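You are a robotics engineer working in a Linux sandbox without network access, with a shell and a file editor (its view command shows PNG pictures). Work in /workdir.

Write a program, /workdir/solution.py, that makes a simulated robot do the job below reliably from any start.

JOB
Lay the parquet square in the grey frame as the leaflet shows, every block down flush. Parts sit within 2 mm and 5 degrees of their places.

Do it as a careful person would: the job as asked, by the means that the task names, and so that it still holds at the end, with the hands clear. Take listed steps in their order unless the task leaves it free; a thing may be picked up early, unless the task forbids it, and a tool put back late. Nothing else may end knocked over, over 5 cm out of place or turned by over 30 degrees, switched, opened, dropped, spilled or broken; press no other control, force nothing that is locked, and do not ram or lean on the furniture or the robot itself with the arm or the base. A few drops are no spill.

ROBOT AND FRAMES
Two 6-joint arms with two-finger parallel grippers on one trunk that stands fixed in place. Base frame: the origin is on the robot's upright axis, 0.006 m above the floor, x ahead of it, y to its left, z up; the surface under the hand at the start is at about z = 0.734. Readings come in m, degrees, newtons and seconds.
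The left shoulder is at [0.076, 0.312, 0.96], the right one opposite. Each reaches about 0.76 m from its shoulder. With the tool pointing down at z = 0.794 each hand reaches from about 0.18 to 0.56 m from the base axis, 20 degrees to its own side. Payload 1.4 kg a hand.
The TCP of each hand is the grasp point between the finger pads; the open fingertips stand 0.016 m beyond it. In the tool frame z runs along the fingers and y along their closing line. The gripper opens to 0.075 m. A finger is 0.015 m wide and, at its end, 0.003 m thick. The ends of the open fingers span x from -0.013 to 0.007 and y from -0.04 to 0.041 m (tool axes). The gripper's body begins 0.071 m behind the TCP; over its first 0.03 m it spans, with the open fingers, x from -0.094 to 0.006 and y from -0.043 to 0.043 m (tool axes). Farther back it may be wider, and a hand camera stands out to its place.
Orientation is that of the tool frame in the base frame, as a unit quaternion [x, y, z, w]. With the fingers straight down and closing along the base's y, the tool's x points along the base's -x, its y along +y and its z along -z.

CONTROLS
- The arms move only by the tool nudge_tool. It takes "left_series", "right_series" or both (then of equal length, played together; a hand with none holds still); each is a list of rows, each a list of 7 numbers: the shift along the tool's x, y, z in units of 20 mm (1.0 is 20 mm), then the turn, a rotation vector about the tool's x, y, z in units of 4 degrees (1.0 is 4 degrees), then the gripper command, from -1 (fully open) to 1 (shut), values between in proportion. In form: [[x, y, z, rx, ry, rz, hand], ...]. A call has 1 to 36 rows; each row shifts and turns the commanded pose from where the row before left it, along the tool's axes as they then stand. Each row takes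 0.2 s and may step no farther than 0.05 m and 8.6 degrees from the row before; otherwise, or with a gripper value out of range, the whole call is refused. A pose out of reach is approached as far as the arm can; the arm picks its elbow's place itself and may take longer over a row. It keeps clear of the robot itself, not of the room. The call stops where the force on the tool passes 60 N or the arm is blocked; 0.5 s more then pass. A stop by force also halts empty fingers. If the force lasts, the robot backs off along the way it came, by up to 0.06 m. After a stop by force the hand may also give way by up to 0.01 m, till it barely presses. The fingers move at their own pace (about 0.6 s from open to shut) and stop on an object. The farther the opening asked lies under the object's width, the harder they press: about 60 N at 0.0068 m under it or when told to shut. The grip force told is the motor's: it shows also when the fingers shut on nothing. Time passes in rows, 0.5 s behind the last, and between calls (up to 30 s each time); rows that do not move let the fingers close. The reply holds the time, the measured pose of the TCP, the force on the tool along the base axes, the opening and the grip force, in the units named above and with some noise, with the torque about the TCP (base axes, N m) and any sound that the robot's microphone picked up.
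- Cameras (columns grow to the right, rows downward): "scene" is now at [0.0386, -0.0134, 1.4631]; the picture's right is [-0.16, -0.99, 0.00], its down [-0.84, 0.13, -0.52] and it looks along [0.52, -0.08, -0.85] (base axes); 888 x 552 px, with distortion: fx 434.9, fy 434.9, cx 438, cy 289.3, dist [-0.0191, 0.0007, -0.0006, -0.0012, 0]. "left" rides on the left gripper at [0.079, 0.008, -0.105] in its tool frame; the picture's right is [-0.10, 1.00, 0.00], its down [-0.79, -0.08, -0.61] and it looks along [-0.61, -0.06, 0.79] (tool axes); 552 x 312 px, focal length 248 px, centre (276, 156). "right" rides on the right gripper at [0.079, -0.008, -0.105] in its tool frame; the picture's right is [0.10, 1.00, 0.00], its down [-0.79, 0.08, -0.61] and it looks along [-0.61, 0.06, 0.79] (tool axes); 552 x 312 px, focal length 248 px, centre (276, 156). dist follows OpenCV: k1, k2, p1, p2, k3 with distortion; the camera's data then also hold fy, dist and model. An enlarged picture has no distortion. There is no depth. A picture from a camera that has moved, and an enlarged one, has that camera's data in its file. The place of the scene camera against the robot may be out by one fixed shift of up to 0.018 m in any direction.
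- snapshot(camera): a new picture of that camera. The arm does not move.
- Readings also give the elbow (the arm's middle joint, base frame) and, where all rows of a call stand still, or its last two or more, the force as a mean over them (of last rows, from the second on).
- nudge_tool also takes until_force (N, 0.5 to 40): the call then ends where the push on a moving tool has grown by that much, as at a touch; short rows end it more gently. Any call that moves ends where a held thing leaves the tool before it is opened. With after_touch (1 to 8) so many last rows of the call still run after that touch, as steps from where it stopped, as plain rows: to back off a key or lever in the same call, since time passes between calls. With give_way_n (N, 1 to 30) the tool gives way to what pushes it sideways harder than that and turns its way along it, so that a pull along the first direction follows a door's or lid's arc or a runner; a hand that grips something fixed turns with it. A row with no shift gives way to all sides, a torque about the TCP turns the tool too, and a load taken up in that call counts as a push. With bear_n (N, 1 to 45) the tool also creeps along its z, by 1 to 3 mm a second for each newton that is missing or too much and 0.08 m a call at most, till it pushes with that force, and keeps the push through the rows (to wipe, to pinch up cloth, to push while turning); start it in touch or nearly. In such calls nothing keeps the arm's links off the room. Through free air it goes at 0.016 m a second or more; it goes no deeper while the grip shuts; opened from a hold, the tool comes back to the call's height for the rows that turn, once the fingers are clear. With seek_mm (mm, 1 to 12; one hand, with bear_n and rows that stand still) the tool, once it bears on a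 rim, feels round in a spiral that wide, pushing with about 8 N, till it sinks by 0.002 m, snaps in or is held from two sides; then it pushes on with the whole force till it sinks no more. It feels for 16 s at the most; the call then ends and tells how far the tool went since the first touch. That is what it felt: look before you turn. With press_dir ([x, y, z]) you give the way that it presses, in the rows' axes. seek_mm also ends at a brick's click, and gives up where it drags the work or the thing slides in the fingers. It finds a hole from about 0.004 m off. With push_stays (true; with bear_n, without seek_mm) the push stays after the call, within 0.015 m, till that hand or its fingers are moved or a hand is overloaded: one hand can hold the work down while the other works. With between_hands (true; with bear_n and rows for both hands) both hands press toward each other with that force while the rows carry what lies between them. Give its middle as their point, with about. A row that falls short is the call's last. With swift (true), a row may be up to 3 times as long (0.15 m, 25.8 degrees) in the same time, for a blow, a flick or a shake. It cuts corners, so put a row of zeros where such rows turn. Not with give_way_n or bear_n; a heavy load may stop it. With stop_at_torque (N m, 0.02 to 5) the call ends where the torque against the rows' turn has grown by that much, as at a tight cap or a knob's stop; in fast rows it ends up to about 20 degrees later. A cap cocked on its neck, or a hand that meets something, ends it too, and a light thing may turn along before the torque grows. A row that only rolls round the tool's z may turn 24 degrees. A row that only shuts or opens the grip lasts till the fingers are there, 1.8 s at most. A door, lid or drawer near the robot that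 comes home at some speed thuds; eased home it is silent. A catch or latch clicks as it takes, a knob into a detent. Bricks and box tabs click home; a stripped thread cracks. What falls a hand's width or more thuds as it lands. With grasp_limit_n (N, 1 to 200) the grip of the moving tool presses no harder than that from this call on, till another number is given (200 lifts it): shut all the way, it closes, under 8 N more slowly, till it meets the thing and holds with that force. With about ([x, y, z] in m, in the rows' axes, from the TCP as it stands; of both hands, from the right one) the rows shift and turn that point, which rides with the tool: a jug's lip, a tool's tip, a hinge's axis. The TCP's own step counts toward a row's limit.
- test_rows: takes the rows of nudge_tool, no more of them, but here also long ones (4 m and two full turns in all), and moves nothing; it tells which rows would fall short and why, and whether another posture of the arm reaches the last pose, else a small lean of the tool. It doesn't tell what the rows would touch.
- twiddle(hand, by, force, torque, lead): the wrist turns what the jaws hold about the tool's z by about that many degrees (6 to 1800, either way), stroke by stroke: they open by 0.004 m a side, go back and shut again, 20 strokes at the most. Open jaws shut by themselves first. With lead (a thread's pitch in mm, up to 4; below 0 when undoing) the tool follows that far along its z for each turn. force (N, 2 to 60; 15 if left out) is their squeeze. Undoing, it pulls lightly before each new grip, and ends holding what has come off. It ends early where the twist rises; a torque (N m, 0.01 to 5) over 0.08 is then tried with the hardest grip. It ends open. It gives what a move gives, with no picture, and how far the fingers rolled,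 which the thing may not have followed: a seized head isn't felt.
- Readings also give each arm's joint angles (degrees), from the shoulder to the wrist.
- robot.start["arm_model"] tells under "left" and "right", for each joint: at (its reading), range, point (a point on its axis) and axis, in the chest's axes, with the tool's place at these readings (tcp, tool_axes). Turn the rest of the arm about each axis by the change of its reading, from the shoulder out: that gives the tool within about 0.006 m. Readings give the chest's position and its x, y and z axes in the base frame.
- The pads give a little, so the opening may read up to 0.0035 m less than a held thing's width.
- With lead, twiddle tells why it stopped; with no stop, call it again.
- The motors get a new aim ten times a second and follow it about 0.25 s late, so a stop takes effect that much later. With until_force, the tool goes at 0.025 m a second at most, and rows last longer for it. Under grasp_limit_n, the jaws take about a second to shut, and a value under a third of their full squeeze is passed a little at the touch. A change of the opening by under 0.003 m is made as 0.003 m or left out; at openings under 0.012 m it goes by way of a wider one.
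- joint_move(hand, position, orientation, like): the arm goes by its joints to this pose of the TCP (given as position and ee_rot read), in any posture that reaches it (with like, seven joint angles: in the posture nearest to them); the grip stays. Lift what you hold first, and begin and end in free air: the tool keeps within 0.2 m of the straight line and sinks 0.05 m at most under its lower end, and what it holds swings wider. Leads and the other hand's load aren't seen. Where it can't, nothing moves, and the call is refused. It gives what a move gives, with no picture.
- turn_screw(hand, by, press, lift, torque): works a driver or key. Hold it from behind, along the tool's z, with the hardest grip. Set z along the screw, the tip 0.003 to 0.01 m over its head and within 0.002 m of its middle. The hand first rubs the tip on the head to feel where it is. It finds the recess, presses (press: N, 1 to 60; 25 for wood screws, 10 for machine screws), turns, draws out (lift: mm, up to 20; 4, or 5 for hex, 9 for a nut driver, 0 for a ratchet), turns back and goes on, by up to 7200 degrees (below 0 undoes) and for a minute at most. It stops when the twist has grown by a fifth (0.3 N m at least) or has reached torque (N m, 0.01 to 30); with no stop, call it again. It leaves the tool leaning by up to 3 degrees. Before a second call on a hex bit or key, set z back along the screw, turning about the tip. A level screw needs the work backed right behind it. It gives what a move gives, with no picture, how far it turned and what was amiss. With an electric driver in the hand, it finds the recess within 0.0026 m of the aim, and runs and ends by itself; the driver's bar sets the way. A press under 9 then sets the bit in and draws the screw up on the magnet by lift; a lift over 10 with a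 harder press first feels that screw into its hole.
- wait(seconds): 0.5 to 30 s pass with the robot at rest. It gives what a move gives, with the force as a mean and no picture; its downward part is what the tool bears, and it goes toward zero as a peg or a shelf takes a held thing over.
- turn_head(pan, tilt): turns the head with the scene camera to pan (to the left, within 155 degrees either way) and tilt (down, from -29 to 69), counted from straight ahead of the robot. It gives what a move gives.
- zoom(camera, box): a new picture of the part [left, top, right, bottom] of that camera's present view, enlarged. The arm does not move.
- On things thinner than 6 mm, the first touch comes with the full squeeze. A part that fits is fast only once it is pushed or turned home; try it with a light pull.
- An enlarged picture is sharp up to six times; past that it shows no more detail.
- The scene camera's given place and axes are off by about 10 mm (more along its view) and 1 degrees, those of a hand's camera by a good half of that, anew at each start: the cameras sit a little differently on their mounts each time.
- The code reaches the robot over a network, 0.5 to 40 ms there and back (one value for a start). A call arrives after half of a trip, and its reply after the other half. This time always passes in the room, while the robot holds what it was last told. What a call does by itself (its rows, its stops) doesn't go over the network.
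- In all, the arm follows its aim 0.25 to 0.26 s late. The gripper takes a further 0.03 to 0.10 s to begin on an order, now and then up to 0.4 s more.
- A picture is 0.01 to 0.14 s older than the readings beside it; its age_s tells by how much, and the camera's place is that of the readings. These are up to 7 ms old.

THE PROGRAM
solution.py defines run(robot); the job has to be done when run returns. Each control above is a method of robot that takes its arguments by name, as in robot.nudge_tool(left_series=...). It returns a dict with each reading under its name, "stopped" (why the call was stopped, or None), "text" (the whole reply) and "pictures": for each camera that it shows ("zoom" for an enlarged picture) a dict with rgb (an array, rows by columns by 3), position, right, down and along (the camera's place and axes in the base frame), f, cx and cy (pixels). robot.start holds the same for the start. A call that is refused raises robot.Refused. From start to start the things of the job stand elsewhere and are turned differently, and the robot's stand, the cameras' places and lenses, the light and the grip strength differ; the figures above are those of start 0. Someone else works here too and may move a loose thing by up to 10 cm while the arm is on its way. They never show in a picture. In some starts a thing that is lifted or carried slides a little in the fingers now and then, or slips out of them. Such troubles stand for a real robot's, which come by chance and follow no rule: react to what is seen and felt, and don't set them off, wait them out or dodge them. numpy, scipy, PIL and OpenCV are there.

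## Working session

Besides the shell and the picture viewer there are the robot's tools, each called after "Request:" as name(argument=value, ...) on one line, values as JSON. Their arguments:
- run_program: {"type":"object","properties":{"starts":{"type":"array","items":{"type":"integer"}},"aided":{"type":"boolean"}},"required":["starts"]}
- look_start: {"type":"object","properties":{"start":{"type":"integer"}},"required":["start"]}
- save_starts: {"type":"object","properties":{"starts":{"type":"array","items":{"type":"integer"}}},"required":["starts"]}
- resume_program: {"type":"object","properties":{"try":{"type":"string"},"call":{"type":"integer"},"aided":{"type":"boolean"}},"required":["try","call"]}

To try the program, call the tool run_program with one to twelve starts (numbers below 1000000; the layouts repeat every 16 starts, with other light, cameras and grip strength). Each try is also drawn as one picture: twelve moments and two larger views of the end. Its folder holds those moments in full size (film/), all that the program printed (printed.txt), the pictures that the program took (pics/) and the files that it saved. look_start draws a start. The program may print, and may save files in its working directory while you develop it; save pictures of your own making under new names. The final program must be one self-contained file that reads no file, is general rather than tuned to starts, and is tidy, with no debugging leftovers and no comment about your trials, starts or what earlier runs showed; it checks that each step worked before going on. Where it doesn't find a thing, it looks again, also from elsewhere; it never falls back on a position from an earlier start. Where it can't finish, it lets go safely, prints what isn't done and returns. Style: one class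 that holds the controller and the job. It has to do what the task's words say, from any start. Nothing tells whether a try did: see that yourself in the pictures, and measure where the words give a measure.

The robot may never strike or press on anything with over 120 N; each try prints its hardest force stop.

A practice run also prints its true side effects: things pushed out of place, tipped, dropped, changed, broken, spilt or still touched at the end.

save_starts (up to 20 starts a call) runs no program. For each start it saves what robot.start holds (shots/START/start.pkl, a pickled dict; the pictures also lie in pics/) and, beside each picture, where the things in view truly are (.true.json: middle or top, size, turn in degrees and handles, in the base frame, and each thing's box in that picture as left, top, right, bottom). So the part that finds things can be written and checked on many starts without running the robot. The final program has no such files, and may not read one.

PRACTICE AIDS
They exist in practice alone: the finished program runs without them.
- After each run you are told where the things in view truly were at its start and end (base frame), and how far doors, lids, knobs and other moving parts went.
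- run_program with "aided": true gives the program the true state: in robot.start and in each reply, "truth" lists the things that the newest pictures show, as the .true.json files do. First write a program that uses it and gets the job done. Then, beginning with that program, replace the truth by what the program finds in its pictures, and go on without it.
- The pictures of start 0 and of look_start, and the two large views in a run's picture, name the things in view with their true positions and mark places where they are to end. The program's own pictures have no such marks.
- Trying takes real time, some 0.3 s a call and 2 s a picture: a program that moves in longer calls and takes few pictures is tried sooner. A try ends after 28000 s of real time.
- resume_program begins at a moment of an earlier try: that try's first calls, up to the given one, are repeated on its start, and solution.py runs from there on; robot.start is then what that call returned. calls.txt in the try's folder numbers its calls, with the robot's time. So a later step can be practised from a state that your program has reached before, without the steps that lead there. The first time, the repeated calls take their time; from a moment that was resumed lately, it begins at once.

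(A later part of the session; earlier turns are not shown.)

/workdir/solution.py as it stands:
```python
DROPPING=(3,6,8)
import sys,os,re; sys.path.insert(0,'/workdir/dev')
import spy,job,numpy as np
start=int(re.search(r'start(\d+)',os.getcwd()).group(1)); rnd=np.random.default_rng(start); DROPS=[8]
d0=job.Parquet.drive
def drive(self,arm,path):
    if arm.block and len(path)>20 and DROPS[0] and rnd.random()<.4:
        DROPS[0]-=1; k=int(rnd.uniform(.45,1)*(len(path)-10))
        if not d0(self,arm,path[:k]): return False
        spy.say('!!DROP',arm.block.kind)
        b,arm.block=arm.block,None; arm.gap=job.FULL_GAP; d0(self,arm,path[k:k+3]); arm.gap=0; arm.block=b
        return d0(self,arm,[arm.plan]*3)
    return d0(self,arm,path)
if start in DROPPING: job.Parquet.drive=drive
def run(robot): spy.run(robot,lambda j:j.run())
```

```bash
cd /workdir && cat dev/geo.py && cat dev/build.py
```

```text
import itertools
from types import SimpleNamespace as Record

import cv2
import numpy as np
from scipy import ndimage, optimize
from scipy.spatial.transform import Rotation

MM = 0.001
DEG = np.pi / 180
UP = np.array([0.0, 0.0, 1.0])
SIDE = {"left": 1, "right": -1}

# The arms: yaw, shoulder, elbow, wrist pitch, wrist swing, roll.
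JOINT_LOW = np.array([-140, -88, 14, -88, -88, -118]) * DEG
JOINT_HIGH = np.array([140, 118, 175, 88, 88, 118]) * DEG
UPPER_ARM = 0.264
FOREARM = np.array([-0.06, 0.0, 0.245])
WRIST_LINK = 0.074
WRIST_TO_TCP = np.array([0.044, 0.0, 0.1663])
FULL_GAP = 0.075


def pose(position=(0, 0, 0), turn=(0, 0, 0)):
    """A 4 x 4 pose from a position and a rotation vector."""
    result = np.eye(4)
    result[:3, :3] = cv2.Rodrigues(np.array(turn, float))[0]
    result[:3, 3] = position
    return result


def flat_pose(x, y, z, yaw):
    return pose((x, y, z), (0, 0, yaw))


def inverse(frame):
    result = np.eye(4)
    result[:3, :3] = frame[:3, :3].T
    result[:3, 3] = -frame[:3, 3] @ frame[:3, :3]
    return result


def carry(frame, points):
    return np.asarray(points) @ frame[:3, :3].T + frame[:3, 3]


def shifted(frame, shift):
    return pose(shift) @ frame


def turn_of(frame):
    return Rotation.from_matrix(frame[:3, :3]).as_rotvec()


def yaw_of(frame):
    return np.arctan2(frame[1, 0], frame[0, 0])


def wrap(angle, period=2 * np.pi):
    return (angle + period / 2) % period - period / 2


def norm(vectors):
    return np.linalg.norm(vectors, axis=-1)


def unit(vectors):
    return vectors / np.maximum(norm(vectors), 1e-12)[..., None]


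def between(first, last, share):
    step = inverse(first) @ last
    return first @ pose(step[:3, 3] * share, turn_of(step) * share)


def arm_frames(hand, joints):
    """The frames of the six joints and of the tool."""
    offsets = [(0.06, 0.3 * SIDE[hand], 0.96), (0.02, 0, 0), (0, 0, UPPER_ARM), FOREARM, (0, 0, WRIST_LINK), (0, 0, 0)]
    frames = [np.eye(4)]
    for offset, axis, angle in zip(offsets, (2, 1, 1, 1, 0, 2), joints):
        frames.append(frames[-1] @ pose(offset, np.eye(3)[axis] * angle))
    return frames[1:] + [frames[-1] @ pose(WRIST_TO_TCP)]


def arm_joints(hand, tool):
    """The joint angles that put the tool at a pose, or None if it is too far away."""
    wrist = carry(tool, -WRIST_TO_TCP) - (0.06, 0.3 * SIDE[hand], 0.96)
    yaw = np.arctan2(wrist[1], wrist[0])
    axes = flat_pose(0, 0, 0, -yaw) @ tool
    pitch = np.arctan2(axes[0, 2], axes[2, 2]) % (2 * np.pi)
    out = np.hypot(wrist[0], wrist[1]) - 0.02 - WRIST_LINK * np.sin(pitch)
    up = wrist[2] - WRIST_LINK * np.cos(pitch)
    forearm = np.hypot(FOREARM[0], FOREARM[2])
    cosine = (out ** 2 + up ** 2 - UPPER_ARM ** 2 - forearm ** 2) / (2 * UPPER_ARM * forearm)
    if abs(cosine) >= 1:
        return None
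    bend = np.arccos(cosine)
    shoulder = np.arctan2(out, up) - np.arctan2(forearm * np.sin(bend), UPPER_ARM + forearm * cosine)
    elbow = bend - np.arctan2(FOREARM[0], FOREARM[2])
    return np.array([yaw, shoulder, elbow, pitch - shoulder - elbow,
                     -np.arcsin(np.clip(axes[1, 2], -1, 1)), np.arctan2(axes[1, 0], axes[1, 1])])
"""Joins the development modules into the self-contained solution."""
import re,sys
head='''"""Lays the parquet square in the grey frame.

The scene camera maps the frame and the blocks by fitting their edges. Each hand's camera is fitted to that map, which
shows how the arm's readings err. The blocks then go in ring by ring, from the outside in. Every step is checked in
pictures, and the next one is chosen from what they show.
"""
'''
parts=[]
for n in 'geo vis find arm job'.split():
    t=open(f'/workdir/dev/{n}.py').read()
    t=re.sub(r'^from (geo|vis|find|arm) import \*\n\n','',t)
    parts.append(t.strip('\n'))
open(sys.argv[1] if len(sys.argv)>1 else '/workdir/solution.py','w').write(head+'\n\n\n'.join(parts)+'\n')
```

```bash
cd /workdir && cat dev/vis.py
```

```text
from geo import *

# The kit. A block's own frame sits in the middle of its top face, x along its length, y outward in the pattern.
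PITCH = 0.038
JOINT = 0.0003
THICK = 0.019
FRAME_OUTER = 0.1384
FRAME_INNER = 0.1143
RAIL = 0.0091
PLATE = 0.0118
PLATE_HALF = 0.1396
CHAMFER = 0.001
RAIL_CHAMFER = 0.001


def rectangle(half_x, half_y):
    return np.array([(half_x, half_y), (-half_x, half_y), (-half_x, -half_y), (half_x, -half_y)])


def mitred(half_x, half_y):
    return rectangle(half_x, half_y) + 2 * half_y * np.array([(0, 0), (0, 0), (1, 0), (-1, 0)])


def outward(outline):
    """The outward normals of the sides of an anticlockwise outline."""
    along = unit(np.roll(outline, -1, axis=0) - outline)
    return np.c_[along[:, 1], -along[:, 0]]


def prism(outline, low, high, chamfer=CHAMFER):
    """An upright convex prism with its corners, edges and bounding planes; its level edges are chamfered."""
    top, foot = (np.c_[outline, np.full(len(outline), z)] for z in (high - abs(chamfer), low + max(chamfer, 0)))
    normals = outward(outline)
    walls = np.c_[normals, np.zeros(len(outline)), np.sum(normals * outline, axis=1)]
    edges = np.stack([np.r_[top, foot, top], np.r_[np.roll(top, -1, axis=0), np.roll(foot, -1, axis=0), foot]], axis=1)
    upper = np.c_[-chamfer * normals, np.full(len(outline), abs(chamfer))]
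    bevels = np.r_[upper, upper * (1, 1, -1) * (chamfer > 0), 0 * upper]
    return Record(outline=outline, corners=np.r_[top + abs(chamfer) * UP, foot - max(chamfer, 0) * UP], edges=edges, bevels=bevels,
                  hulls=[np.r_[walls, [(0, 0, 1, top[0, 2]), (0, 0, -1, -foot[0, 2])]]])


def frame_shape():
    """The grey frame, with its origin in the middle of its floor."""
    plate = prism(rectangle(PLATE_HALF, PLATE_HALF), -PLATE, 0, 0)
    outer = prism(rectangle(FRAME_OUTER, FRAME_OUTER), 0, RAIL, 0)
    inner = prism(rectangle(FRAME_INNER, FRAME_INNER), 0, RAIL, -RAIL_CHAMFER)
    rail = rectangle(FRAME_OUTER, (FRAME_OUTER - FRAME_INNER) / 2) + (0, (FRAME_OUTER + FRAME_INNER) / 2)
    rails = [prism(rail @ flat_pose(0, 0, 0, k * np.pi / 2)[:2, :2].T, 0, RAIL, RAIL_CHAMFER) for k in range(4)]
    return Record(outline=plate.outline, rails=rails, corners=np.r_[outer.corners[:4], plate.corners[4:]],
                  edges=np.r_[outer.edges[:4], plate.edges[4:8], inner.edges[:8, ::-1]],
                  bevels=np.r_[np.zeros((8, 3)), inner.bevels[:8]], hulls=plate.hulls + [part.hulls[0] for part in rails])


def board(outline, depth):
    """A prism of which only the outline of the top is looked for."""
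    shape = prism(outline, -depth, 0, 0)
    return Record(outline=outline, corners=shape.corners, edges=shape.edges[:4], bevels=shape.bevels[:4], hulls=shape.hulls)


FRAME = frame_shape()
LEAFLET = board(rectangle(0.1485, 0.21) + (0.1485, 0), 0.004)
LEAFLET_LEAN = pose(turn=(0, -62 * DEG, 0))
SHOULDERS = Record(shape=board(rectangle(0.155, 0.4), 0.04), pose=pose((0, 0, 0.902)))
SHAPES = {
    "oak": prism(mitred(3 * PITCH - 1.5 * JOINT, (PITCH - JOINT) / 2), -THICK, 0),
    "walnut": prism(rectangle(1.75 * PITCH - JOINT / 2, PITCH / 4 - JOINT / 2), -THICK, 0),
    "maple": prism(rectangle(PITCH - JOINT / 2, (PITCH - JOINT) / 2), -THICK, 0),
    "cherry": prism(rectangle((PITCH - JOINT) / 2, (PITCH - JOINT) / 2), -THICK, 0),
}


def box(xs, ys, zs):
    return np.array(list(itertools.product(xs, ys, zs))) * MM


# The gripper in its tool frame. A finger's y counts outward from its pad.
FINGER_LINES = [np.array([(7, 22.36, -47), (7, 16.97, -34), (7, 9.66, -16.5), (7, 7.45, -11), (7, 4.9, 3.5), (7, 2.97, 14.5)]) * MM,
                np.array([(3, 0.05, 16), (-4.1, 0.05, 16), (-16.66, 0.05, 2), (-33.75, 1.26, -16.3)]) * MM]
FINGER_EDGES = np.concatenate([np.stack([line[:-1], line[1:]], axis=1) for line in FINGER_LINES])
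FINGER_PARTS = [np.r_[box((-4, 7), (0, 3), (16,)), box((-30, 7), (0, 8), (-12,))],
                np.r_[box((-30, 7), (0, 8), (-12,)), box((-70, 7), (0, 25), (-52, -71))]]
PALM = box((-94, 7), (-50, 50), (-100, -57))
HAND_CAMERA = [box((74, 102), (-15, 15), (-128, -100)), box((-15, 80), (-6, 6), (-125, -113))]


def both_fingers(points, gap):
    return [(points + (0, gap / 2, 0)) * (1, side, 1) for side in (-1, 1)]


def finger_bodies(gap):
    return [Record(shape=Record(edges=edges, bevels=0 * edges[:, 0], hulls=[]), pose=np.eye(4))
            for edges in both_fingers(FINGER_EDGES, gap)]


def gripper_parts(gap):
    return [PALM] + [part for points in FINGER_PARTS for part in both_fingers(points, gap)]


def make_view(picture):
    camera = pose(picture["position"])
    camera[:3, :3] = Rotation.from_matrix(np.c_[picture["right"], picture["down"], picture["along"]]).as_matrix()
    image = picture["rgb"].astype(np.float32)
    hidden = np.ones(image.shape[:2], np.uint8)
    hidden[5:-5, 5:-5] = 0
    return Record(pose=camera, f=picture["f"], centre=np.array([picture["cx"], picture["cy"]]) - 0.5,
                  image=image, hidden=hidden, maps={})


def project(view, points):
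    local = carry(inverse(view.pose), points)
    return local[..., :2] / np.maximum(local[..., 2:], 0.005) * view.f + view.centre


def lookup(image, pixels):
    """The image's values at the nearest pixels inside it."""
    column = np.clip(np.rint(pixels[..., 0]), 0, image.shape[1] - 1).astype(int)
    row = np.clip(np.rint(pixels[..., 1]), 0, image.shape[0] - 1).astype(int)
    return image[row, column]


def resample(image, pixels):
    flat = pixels.reshape(len(pixels), -1, 2).astype(np.float32)
    values = cv2.remap(image, flat, None, cv2.INTER_LINEAR, borderMode=cv2.BORDER_REPLICATE)
    return values.reshape(pixels.shape[:-1] + image.shape[2:])


def hide(view, points, margin):
    """Marks the part of a view that a convex body with these corners covers."""
    hull = cv2.convexHull(np.clip(project(view, points), -2e4, 2e4).astype(np.int32))
    cv2.fillConvexPoly(view.hidden, hull, 1)
    cv2.polylines(view.hidden, [hull], True, 1, 2 * int(margin) + 1)


def in_sight(view, points, bodies):
    """Which points are in the picture and not behind one of the bodies."""
    seen = lookup(view.hidden, project(view, points)) == 0
    for body in bodies:
        back = inverse(body.pose)
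        local, eye = carry(back, points), carry(back, view.pose[:3, 3])
        for hull in body.shape.hulls:
            room = hull[:, 3] - 0.05 * MM - local @ hull[:, :3].T
            rate = (eye - local) @ hull[:, :3].T + 1e-12
            enters = np.where(rate < 0, room / rate, 0).max(axis=1)
            leaves = np.where(rate > 0, room / rate, 1).min(axis=1)
            seen &= np.maximum(enters, 0) >= leaves
    return seen


def moved(bodies, motion):
    return [Record(shape=body.shape, pose=motion @ body.pose) for body in bodies]


def apparent_edges(view, body):
    """The body's edges; seen from low down, a chamfer's inner border makes the outline."""
    shape = body.shape
    sight = carry(inverse(body.pose), view.pose[:3, 3]) - shape.edges[:, 0]
    from_low = np.sum(sight * shape.bevels * (-1, -1, 1), axis=1) * shape.bevels[:, 2] < 0
    return carry(body.pose, shape.edges + (shape.bevels * from_low[:, None])[:, None])


def in_joint(points, edge, edges):
    """Which points on edges have another edge running close beside them."""
    span = edges[:, 1] - edges[:, 0]
    away = points[:, None] - edges[:, 0]
    share = np.clip(np.sum(away * span, axis=2) / norm(span) ** 2, 0, 1)
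    beside = (norm(away - share[..., None] * span) < 3.5 * MM) & (np.abs(unit(span[edge]) @ unit(span).T) > 0.995)
    return np.sum(beside & (share > 0) & (share < 1), axis=1) > 1


def edge_bits(view, bodies, others, pivot):
    """Cuts the bodies' visible edges into short bits and tells how each shifts when the bodies move about the pivot."""
    edges = [apparent_edges(view, body) for body in bodies + others]
    own = sum(len(part) for part in edges[:len(bodies)])
    edges = np.concatenate(edges)
    span = edges[:, 1] - edges[:, 0]
    counts = np.clip(norm(span) * view.f / norm(edges.mean(axis=1) - view.pose[:3, 3]) / 14, 1, 60).astype(int)
    edge = np.repeat(np.arange(len(edges)), counts)
    share = (np.concatenate([np.arange(count) for count in counts]) + 0.7) / (counts[edge] + 0.4)
    middle, half = edges[edge, 0] + share[:, None] * span[edge], 0.45 * span[edge] / (counts[edge, None] + 0.4)
    keep = in_sight(view, middle, [])
    for end in (middle - half, middle + half):
        keep[keep] = in_sight(view, end[keep], bodies + others)
    edge, middle, half = edge[keep], middle[keep], half[keep]
    pixel, stretch = project(view, middle), (project(view, middle + half) - project(view, middle - half)) / 2
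    along = unit(stretch)
    normal = along[:, ::-1] * (1, -1)
    keep = (edge < own) & (norm(stretch) > 1.5)
    apart = pixel[None] - pixel[keep, None]
    across = np.abs(np.einsum("ijk,ik->ij", apart, normal[keep]))
    beside = (np.abs(np.einsum("ijk,ik->ij", apart, along[keep])) < 10) & (np.abs(along[keep] @ along.T) > 0.95)
    blend = np.where(beside & (across < 4.5), across, 0).max(axis=1, initial=0)
    joint = in_joint(middle[keep], edge[keep], edges)
    blend = np.maximum(blend, joint * 1.5 * MM * view.f / norm(middle[keep] - view.pose[:3, 3]))
    nudged = [project(view, carry(pivot @ pose(step[:3], step[3:]) @ inverse(pivot), middle[keep])) for step in np.eye(6) * 1e-5]
    flow = (np.stack(nudged, axis=-1) - pixel[keep, :, None]) / 1e-5
    return Record(edge=edge[keep], pixel=pixel[keep], stretch=stretch[keep], normal=normal[keep], joint=joint,
                  flow=flow, slope=np.einsum("ij,ijk->ik", normal[keep], flow), noise=np.hypot(0.5, 0.7 * blend))


def edge_profiles(view, bits, offsets):
    """The contrast across each bit of edge, at these offsets in pixels. In a joint, the step from the dark gap up to the body counts most."""
    grid = (bits.pixel[:, None, None] + offsets[None, :, None, None] * bits.normal[:, None, None]
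            + np.linspace(-1, 1, 11)[None, None, :, None] * bits.stretch[:, None, None])
    strips = resample(view.image, grid).mean(axis=2)
    slope = ndimage.gaussian_filter1d(strips, 1.6, axis=1, order=1)
    slope = slope / (ndimage.gaussian_filter1d(strips, 10, axis=1) + 25)
    contrast = 8 * np.sqrt(np.mean(slope ** 2, axis=2) + 4 * np.var(slope, axis=2))
    ceiling = np.where(slope.mean(axis=2) > 0, 0.3, 0.12)
    return contrast / np.hypot(1, contrast * bits.joint[:, None] / ceiling)


def edge_maps(view, blur):
    """For eight directions, how near each pixel is to an edge; at half the picture's size."""
    if "sharp" not in view.maps:
        image = np.log(cv2.resize(view.image, None, fx=0.5, fy=0.5, interpolation=cv2.INTER_AREA) + 25)
        image = 2 * image - image.mean(axis=2, keepdims=True)
        dx, dy = (cv2.Scharr(image, -1, *order) / 16 for order in ((1, 0), (0, 1)))
        xx, xy, yy = (cv2.GaussianBlur(np.mean(a * b, axis=2), (0, 0), 0.7) for a, b in ((dx, dx), (dx, dy), (dy, dy)))
        clear = cv2.resize(view.hidden, xx.shape[::-1], interpolation=cv2.INTER_NEAREST) == 0
        power = [np.maximum((xx - yy) * np.cos(a) + 2 * xy * np.sin(a) - 0.6 * (xx + yy), 0) for a in np.arange(8) * np.pi / 4]
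        view.maps["sharp"] = [(2.5 * part / (xx + yy + 0.02) * clear).astype(np.float32) for part in power]
    if blur not in view.maps:
        size = 2 * int(blur / 4) + 1
        view.maps[blur] = np.array([cv2.GaussianBlur(cv2.dilate(part, np.ones((size, size), np.uint8)), (0, 0), blur / 3)
                                    for part in view.maps["sharp"]])
    return view.maps[blur]


def rough_fit(views, bit_sets, spread):
    """The motion that lays the edges best on the pictures' edges, by a narrowing random search."""
    random = np.random.default_rng(0)
    gain = max(np.sqrt(np.mean(np.sum((bits.slope * spread) ** 2, axis=1))) for bits in bit_sets)
    slopes = np.concatenate([bits.slope for bits in bit_sets]) * spread
    stiffness = slopes.T @ slopes / len(slopes)
    some = slice(None, None, 1 + len(slopes) // 160)
    weights = [np.bincount(bits.edge)[bits.edge[some]] ** -0.5 for bits in bit_sets]
    guesses = random.normal(size=(2500, 6)) * 1.2
    for blur in (16, 16, 8, 8, 4, 4, 2, 2):
        if blur > max(gain / 2, 2):
            continue
        score = 0
        for view, bits, weight in zip(views, bit_sets, weights):
            maps = edge_maps(view, blur)
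            pixels = (bits.pixel[some, :, None] + bits.flow[some] @ (guesses * spread).T + 0.5) / 2
            direction = np.rint(np.arctan2(bits.normal[some, 1], bits.normal[some, 0]) * 8 / np.pi).astype(int) % 8
            column, row = (np.clip(pixels[:, k], 0, maps.shape[2 - k] - 1).astype(int) for k in (0, 1))
            score = score + weight @ maps[direction[:, None], row, column] / sum(map(sum, weights))
        best = guesses[np.argsort(0.003 * np.sum(guesses ** 2, axis=1) - score)[:50]]
        scatter = np.linalg.cholesky(np.linalg.inv(stiffness / (0.3 * blur) ** 2 + 4 * np.eye(6)))
        guesses = np.r_[best, np.repeat(best, 24, axis=0) + random.normal(size=(1200, 6)) @ scatter.T]
    return best[0] * spread


def fit(sights, pivot, spread, search=True):
    """Finds the one rigid motion that lays the edges of bodies on those in pictures.

    Each sight is a view, the bodies in it that move, and others that may hide them. The spread is the expected size
    of the motion along and about the pivot's axes. The result tells the motion, the share of the visible edges that
    the pictures bear out, and how well each of the six directions is known.
    """
    spread = np.maximum(spread, 1e-6)
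    offsets = np.arange(-9, 9.1, 0.5)
    step = np.zeros(6)
    result = Record(motion=np.eye(4), support=0.0, count=0, error=spread, borne=np.zeros(0))
    for width in ((None,) if search else ()) + (4.0, 2.5, 2.0):
        here = pivot @ pose(step[:3], step[3:])
        pairs = [(view, edge_bits(view, moved(bodies, here @ inverse(pivot)), others, here)) for view, bodies, others in sights]
        pairs = [pair for pair in pairs if len(pair[1].edge) >= 3]
        if not pairs:
            return result
        if width is None:
            step = rough_fit(*zip(*pairs), spread)
            continue
        profiles = np.concatenate([edge_profiles(view, bits, offsets) for view, bits in pairs])
        slopes, noise, edge = (np.concatenate([getattr(bits, name) for _, bits in pairs]) for name in ("slope", "noise", "edge"))
        before, at, after = profiles[:, :-2], profiles[:, 1:-1], profiles[:, 2:]
        peak = np.argmax(at * (at >= before) * (at > after) * np.exp(-0.5 * (offsets[1:-1] / width) ** 2), axis=1)
        before, at, after = (part[np.arange(len(peak)), peak] for part in (before, at, after))
        found = offsets[peak + 1] + 0.25 * np.clip((after - before) / np.maximum(2 * at - before - after, 1e-6), -1, 1)
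        change = np.zeros(6)
        for scale in (width, width / 2, width / 3, width / 3):
            miss = found - slopes @ change
            weight = at ** 2 / (at ** 2 + 0.15 ** 2) / noise ** 2 / (1 + (miss / np.maximum(scale, noise)) ** 2) ** 2
            stiffness = (slopes.T * weight) @ slopes + np.diag(spread ** -2)
            change = np.linalg.solve(stiffness, slopes.T @ (weight * found) - step / spread ** 2)
        total = pose(step[:3], step[3:]) @ pose(change[:3], change[3:])
        step = np.r_[total[:3, 3], turn_of(total)]
    borne = (np.abs(miss) < 0.9 + noise) & (at > 0.06)
    return Record(motion=pivot @ total @ inverse(pivot), support=borne.mean(), count=borne.sum(), step=step,
                  error=np.sqrt(np.diag(np.linalg.inv(stiffness))), covariance=np.linalg.inv(stiffness), edge=edge, borne=borne, contrast=at,
                  pairs=pairs, found=found, weight=weight, miss=miss)


def spread_of(shift, lift, lean, turn):
    """The expected errors of a nearly level pose, from millimetres and degrees."""
    return np.array([shift * MM, shift * MM, lift * MM, lean * DEG, lean * DEG, turn * DEG])


def locate(views, body, others, spread, search=True):
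    """Fits one body; the result also holds its shape and its new pose."""
    result = fit([(view, [body], others) for view in views], body.pose, spread, search)
    result.shape, result.pose = body.shape, result.motion @ body.pose
    return result
```

```bash
cd /workdir && cat dev/find.py dev/arm.py
```

```text
from vis import *

CELL = 0.002
SYMMETRY = {"oak": 1, "walnut": 2, "maple": 2, "cherry": 4}


def plan_edges(views, area, z, blur):
    """Maps of the edges that the views show on a level plane, for eight directions, indexed by y and x."""
    xs, ys = (low + (np.arange(2 * int((high - low) / CELL)) - 0.5) * CELL / 2 for low, high in zip(*area))
    points = np.stack(np.meshgrid(xs, ys, [z]), axis=-1)[:, :, 0]
    maps = np.zeros((8, len(ys) // 2, len(xs) // 2), np.float32)
    for view in views:
        rows, columns = np.nonzero(lookup(view.hidden, project(view, points[::8, ::8])) == 0)
        if len(rows) < 20:
            continue
        top, left = 4 * max(rows.min() - 1, 0), 4 * max(columns.min() - 1, 0)
        pixels = project(view, points[2 * top:8 * rows.max() + 8, 2 * left:8 * columns.max() + 8])
        part = edge_maps(Record(image=resample(view.image, pixels), hidden=lookup(view.hidden, pixels), maps={}), blur)
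        window = maps[:, top:top + part.shape[1], left:left + part.shape[2]]
        np.maximum(window, part, out=window)
    return maps


def outline_maps(views, area, z, depth, blur):
    """For sixteen outward directions, the signs of the side of an upright body whose top lies at height z."""
    top, foot = (plan_edges(views, area, height, blur) for height in (z, z - depth))
    rows, columns = np.indices(top.shape[1:])
    eye = (views[0].pose[:2, 3] - area[0]) / CELL
    maps = []
    for k, angle in enumerate(np.arange(16) * np.pi / 8):
        facing = (eye[0] - columns) * np.cos(angle) + (eye[1] - rows) * np.sin(angle) > 0
        maps.append(np.where(facing, 0.4 * top[k % 8] + 0.6 * foot[k % 8], top[k % 8]))
    return np.array(maps)


def proposals(maps, area, z, outlines, symmetry, count):
    """The level poses at which the outlines best match the maps."""
    reach = max(norm(outline).max() for outline in outlines)
    pad = int(reach / CELL) + 2
    height, width = maps.shape[1:]
    padded = np.pad(maps, ((0, 0), (pad, pad), (pad, pad)))
    best, best_yaw = np.zeros((2, height, width), np.float32)
    for yaw in np.linspace(0, 2 * np.pi / symmetry, int(np.pi * reach / CELL / symmetry) + 1, endpoint=False):
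        score = 0
        for outline in outlines:
            corners = outline @ flat_pose(0, 0, 0, yaw)[:2, :2].T
            for first, last, normal in zip(corners, np.roll(corners, -1, axis=0), outward(corners)):
                layer = padded[int(np.rint(np.arctan2(normal[1], normal[0]) * 8 / np.pi)) % 16]
                shares = np.linspace(0.2, 0.8, int(np.clip(norm(last - first) / 0.012, 2, 5)))
                cells = np.rint((first + shares[:, None] * (last - first)) / CELL).astype(int) + pad
                score = score + np.sqrt(sum(layer[y:y + height, x:x + width] for x, y in cells))
        best_yaw[score > best] = yaw
        best = np.maximum(best, score)
    rows, columns = np.nonzero((best == cv2.dilate(best, np.ones((11, 11), np.uint8))) & (best > 0))
    return [flat_pose(*(area[0] + CELL * np.array([columns[k], rows[k]])), z, best_yaw[rows[k], columns[k]])
            for k in np.argsort(-best[rows, columns])[:count]]


def face_colours(views, body, others, grow):
    """Log colours on a body's top face, or around it where the outline is grown."""
    outline = body.shape.outline
    ring = np.concatenate([np.linspace(a + grow * n, b + grow * n, 16)[4:-4] for a, b, n in zip(outline, np.roll(outline, -1, axis=0), outward(outline))])
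    points = carry(body.pose, np.c_[ring, np.zeros(len(ring))])
    view = min(views, key=lambda view: norm(project(view, body.pose[:3, 3]) / view.hidden.shape[::-1] - 0.5))
    return np.log(resample(cv2.blur(view.image, (3, 3)), project(view, points)[:, None])[:, 0] + 8)[in_sight(view, points, others)]


def find_leaflet(view, frame):
    best = None
    for across, turn in itertools.product((-0.08, 0, 0.08), (-6, 6)):
        foot = frame.pose @ flat_pose(0.21, across, -PLATE, turn * DEG)
        guess = Record(shape=LEAFLET, pose=foot @ LEAFLET_LEAN)
        found = fit([(view, [guess], [])], foot, spread_of(28, 0.5, 0.1, 5))
        if best is None or found.support > best.support:
            best = Record(shape=LEAFLET, pose=found.motion @ guess.pose, support=found.support)
    return best


def find_frame(views):
    area = np.array([(0.2, -0.55), (0.8, 0.55)])
    outlines = [rectangle(half, half) for half in (FRAME_OUTER, FRAME_INNER)]
    finds = []
    for z in (0.76, 0.73, 0.79):
        for guess in proposals(outline_maps(views, area, z, 0, 8), area, z - RAIL, outlines, 4, 2):
            guess = flat_pose(*guess[:3, 3], wrap(yaw_of(guess), np.pi / 2))
            finds.append(locate(views, Record(shape=FRAME, pose=guess), [], spread_of(8, 12, 1, 1.5)))
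    return max(finds, key=lambda found: found.support, default=None)


def likeness(views, kind, found, others):
    """How much a fitted body looks like a block of that kind; above 0.5 it is one."""
    top, around = (face_colours(views, found, others, grow) for grow in (-0.005, 0.018))
    if found.support < 0.6 or min(len(top), len(around)) < 8:
        return 0.0
    sides = [(found.contrast * found.borne)[(found.edge % 4 == k) & (found.edge < 8)] for k in range(4)]
    sides = [side.mean() for side in sides if len(side)]
    colour = np.median(top, axis=0)
    red, green, blue = colour - np.median(around, axis=0)
    tint = {"oak": red - blue + 0.15, "walnut": -green - 0.08, "maple": green + 0.15, "cherry": red - green - 0.12}[kind]
    if len(sides) < 3 or tint < 0 or colour[0] - colour[2] < 0.08:
        return 0.0
    return found.support + min(*sides, 0.3) * 2 - 3 * np.abs(top - colour).mean() - 0.3


def symmetries(kind):
    return [flat_pose(0, 0, 0, 2 * np.pi * k / SYMMETRY[kind]) for k in range(SYMMETRY[kind])]


def hull(points):
    return cv2.convexHull(points[:, :2].astype(np.float32))[:, 0].astype(float)


def footprint(body):
    """The outline of a body as seen from above."""
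    return hull(carry(body.pose, body.shape.corners))


def apart(first, second):
    """The gap between two convex outlines, below 0 where they overlap."""
    return max(np.einsum("ijk,jk->ij", b[:, None] - a, outward(a)).min(axis=0).max() for a, b in ((first, second), (second, first)))
from find import *

# What is unknown about an arm, with its expected size: for each joint an offset, a scale error, a sag under load, an error
# that holds only near the present posture, and backlash; then the misplacement of the arm's base and of its tool.
UNKNOWNS = np.array([np.full(6, 2.5 * DEG), np.full(6, 0.01), np.array([0, 0.2, 0.3, 1, 1, 0]) * DEG,
                     np.array([0.1, 0.1, 0.12, 0.15, 0.15, 0.15]) * DEG, np.array([0.2, 0.05, 0.05, 0.15, 0.15, 0.2]) * DEG,
                     spread_of(15, 20, 0.3, 1.2), spread_of(2, 2, 1, 1)])
LOCAL, BACKLASH = 3, 4
MID_JOINTS = np.array([0, 30, 90, 50, 0, 0]) * DEG
GRIP_DEPTH = 9 * MM
PROUD = 2.2 * MM
MID_BENCH = pose((0.4, 0, 0.75))
SLACK = np.array([0.4, 0.85, 0.45, 0.45, 0.5, 0.4]) * DEG


def joint_errors(errors, joints):
    wrist = 1.5 * np.sin(joints[1:4].sum())
    elbow = 4.8 * np.sin(joints[1:3].sum() - 0.24) + wrist
    loads = np.array([0, 7.8 * np.sin(joints[1]) + elbow - 8, elbow - 4, wrist, 0.45 * np.sin(joints[4]), 0])
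    return errors[0] + errors[1] * (joints - MID_JOINTS) + errors[2] * loads + errors[LOCAL]


def end_errors(errors):
    return MID_BENCH @ pose(errors[5, :3], errors[5, 3:]) @ inverse(MID_BENCH), pose(errors[6, :3], errors[6, 3:])


def true_tool(hand, errors, joints):
    base, tool = end_errors(errors)
    return base @ arm_frames(hand, joints + joint_errors(errors, joints))[-1] @ tool


def joints_for(arm, tool):
    """The joint readings at which the tool truly is at this pose, or None if the arm can't get there."""
    bent = arm_joints(arm.hand, arm.from_map @ tool @ arm.from_tool)
    if bent is None:
        return None
    joints = bent - joint_errors(arm.errors, bent - joint_errors(arm.errors, bent))
    return joints if np.all((joints > JOINT_LOW) & (joints < JOINT_HIGH)) else None


def strain(arm, tool):
    """How awkward a pose is for the arm: 0 when easy, 1 or more near its limits, infinite past them."""
    joints = joints_for(arm, tool)
    if joints is None:
        return np.inf
    both = np.array([joints, joints + arm.errors[0]])
    spare = (np.minimum(both - JOINT_LOW, JOINT_HIGH - both).min(axis=0) / DEG - (3, 3, 22, 3, 3, 3)) / (10, 10, 25, 10, 10, 10)
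    return np.sum(np.clip(1 - spare, 0, 1) ** 2) * 1.5 if spare.min() > 0 else np.inf


def difference(first, second):
    return np.r_[first[:3, 3] - second[:3, 3], turn_of(first @ inverse(second))]


def line(arm, start, end, pace):
    """The joints along a straight way of the tool."""
    step = difference(end, start)
    count = int(max(norm(step[:3]), 0.2 * norm(step[3:])) / pace) + 1
    return [joints_for(arm, between(start, end, (k + 1) / count)) for k in range(count)]


def rows_between(first, last, gap):
    """The rows of nudge_tool that lead from one commanded pose to another."""
    step = difference(last, first)
    count = int(max(norm(step[:3]) / 0.045, norm(step[3:]) / (8 * DEG))) + 1
    steps = [inverse(between(first, last, k / count)) @ between(first, last, (k + 1) / count) for k in range(count)]
    return [np.r_[step[:3, 3] / 0.02, turn_of(step) / (4 * DEG), 1 - 2 * gap / FULL_GAP].tolist() for step in steps]


def error_effects(arm, joints):
    """How each of the arm's unknowns, at its expected size, shifts and turns the tool."""
    trials = [arm.errors] + [arm.errors + 1e-3 * UNKNOWNS * one.reshape(UNKNOWNS.shape) for one in np.eye(UNKNOWNS.size)]
    tools = [true_tool(arm.hand, errors, joints + errors[BACKLASH] * arm.way) for errors in trials]
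    return np.array([difference(tool, tools[0]) for tool in tools[1:]]).T / 1e-3


def forget(arm, joints):
    """Fades the local errors by how far the arm has gone since they were seen."""
    keep = np.ones(UNKNOWNS.shape)
    keep[LOCAL] = 0.9 * np.exp(-norm(joints - arm.looked_from) / (40 * DEG))
    arm.errors, arm.looked_from = arm.errors * keep, joints
    arm.doubt = arm.doubt * np.outer(keep, keep) + np.diag(1 - keep.ravel() ** 2)


def hide_arm(view, links, gap):
    """Marks the part of a view that an arm covers, given the frames of its joints and tool."""
    for part in gripper_parts(gap) + HAND_CAMERA:
        hide(view, carry(links[-1], part), MM * view.f)
    points = [link[:3, 3] for link in links[1:5]] + [carry(links[-1], (-WRIST_TO_TCP[0], 0, -0.11))]
    points.insert(2, carry(links[2], (FOREARM[0], 0, 0)))
    for first, last, radius in zip(points, points[1:], (0.055, 0.055, 0.04, 0.055, 0.04)):
        hide(view, np.array([first, last]), radius * view.f / norm((first + last) / 2 - view.pose[:3, 3]))


def grid(xs, ys, zs, radius):
    return np.c_[box(xs, ys, zs), np.full(len(xs) * len(ys) * len(zs), radius * MM)]


# Balls that cover the gripper, as x, y, z and radius: one finger; the palm, the camera and the wrist.
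FINGER_BALLS = np.concatenate([grid(np.linspace(back, 7, count), (0, thick), (z,), 0) for back, count, thick, z in
                               ((-4, 4, 3, 16), (-9, 5, 4, 11), (-13, 6, 5, 6), (-18, 6, 6, 0), (-29, 7, 8, -11), (-50, 7, 17, -34))])
BODY_BALLS = np.r_[grid(range(-85, 1, 17), (-36, -12, 12, 36), (-80,), 22), grid((70, 90), (-20, 0, 20), (-108, -130), 24),
                   grid((-44,), (0,), (-120, -170, -220), 60)]


def gripper_balls(tool, gap):
    fingers = [(FINGER_BALLS + (0, gap / 2, 0, 0)) * (1, side, 1, 1) for side in (-1, 1)]
    balls = np.concatenate(fingers + [BODY_BALLS])
    return np.c_[carry(tool, balls[:, :3]), balls[:, 3]]


def block_balls(block):
    points = np.linspace(*block.shape.edges[4:8].transpose(1, 0, 2), 8).reshape(-1, 3)
    return np.c_[carry(block.pose, points), np.full(len(points), CHAMFER)]


def clearance(balls, bodies):
    gaps = [np.inf]
    for body in bodies:
        local = carry(inverse(body.pose), balls[:, :3])
        gaps += [((local @ hull[:, :3].T - hull[:, 3]).max(axis=1) - balls[:, 3]).min() for hull in body.shape.hulls]
    return min(gaps)


def lowest(balls):
    return (balls[:, 2] - balls[:, 3]).min()


def fingertips(heading, pitch, roll=0.0):
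    """The tool's pose with its lowest fingertip corner at the origin, pointing down and, by the pitch, along the heading."""
    return (pose((0, 0, 5.5 * MM * abs(np.sin(pitch))), (0, 0, heading)) @ pose(turn=(roll, 0, 0))
            @ pose(turn=(0, np.pi - pitch, 0)) @ pose((-1.5 * MM, 0, -16 * MM)))


SLANTS = [fingertips(*np.multiply(angles, DEG)) for angles in itertools.product(range(-150, 151, 25), (0, 18, 33), (0, -20, 20, -38, 38, -52, 52))]


def grasps_of(shape, rolls=(0,)):
    """The ways to pinch a block across its width, each with the tool's pose in the block's frame.

    A rolled pinch reaches farther; the block turns square to the fingers as they shut.
    """
    reach = min(shape.outline[3, 0] - 0.016, 0.054)
    return [Record(heading=heading, pitch=pitch, tool=pose((along, 0, -GRIP_DEPTH)) @ fingertips(heading, pitch, roll),
                   cost=(along / 0.04) ** 2 + (pitch / (30 * DEG)) ** 2 + abs(roll) / (6 * DEG))
            for along in (np.linspace(-reach, reach, 2 * int(reach / 0.016) + 1) if reach > 0.016 else (0,))
            for heading in (0, np.pi) for pitch in np.array([0, 12, 23, 33, -12, -23, -33]) * DEG for roll in rolls]


def pinched(hold):
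    """How a block comes to sit in the tool's frame when the fingers shut on it: square to them and in their middle."""
    axis = np.cross(hold[:3, 1], (0, np.sign(hold[1, 1]), 0))
    hold = pose((0, 0, 0.012), unit(axis) * np.arcsin(norm(axis))) @ shifted(hold, (0, 0, -0.012))
    return shifted(hold, (0, -hold[1, 3], 0))


def width_of(block):
    return 2 * block.shape.outline[0, 1]


def placed(block, where):
    return Record(shape=block.shape, pose=where)


def offsets(block, goal):
    """How far the corners of a block's top are from where a pose would have them, in that pose's axes."""
    return carry(inverse(goal) @ block.pose, block.shape.corners[:4]) - block.shape.corners[:4]


def is_seated(block):
    """Whether a block is down in its slot. The frame has so little play that all are in their places once all are seated."""
    miss = offsets(block, block.goal)
    return np.abs(miss[:, :2]).max() < 3.5 * MM and miss[:, 2].max() < PROUD


def swept(block, goal):
    """The outline of the area that a block covers on its way to a pose."""
    return hull(np.r_[footprint(block), footprint(placed(block, goal))])


def overlap(block, body):
    core = block.shape.corners.mean(axis=0)
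    points = np.concatenate([np.linspace(core, corner - 4 * MM * np.sign(corner - core), 8) for corner in block.shape.corners])
    return clearance(np.c_[carry(block.pose, points), np.zeros(len(points))], [body]) < -MM


def ranked(plans):
    return sorted((plan for plan in plans if plan.cost < np.inf), key=lambda plan: plan.cost)


def varied(plans):
    """The easiest few of ranked plans that differ in more than where along the block they grip."""
    kinds = {}
    for plan in plans:
        kinds.setdefault((plan.arm.hand, plan.grasp.heading, plan.grasp.pitch), plan)
    return list(kinds.values())[:14]
```

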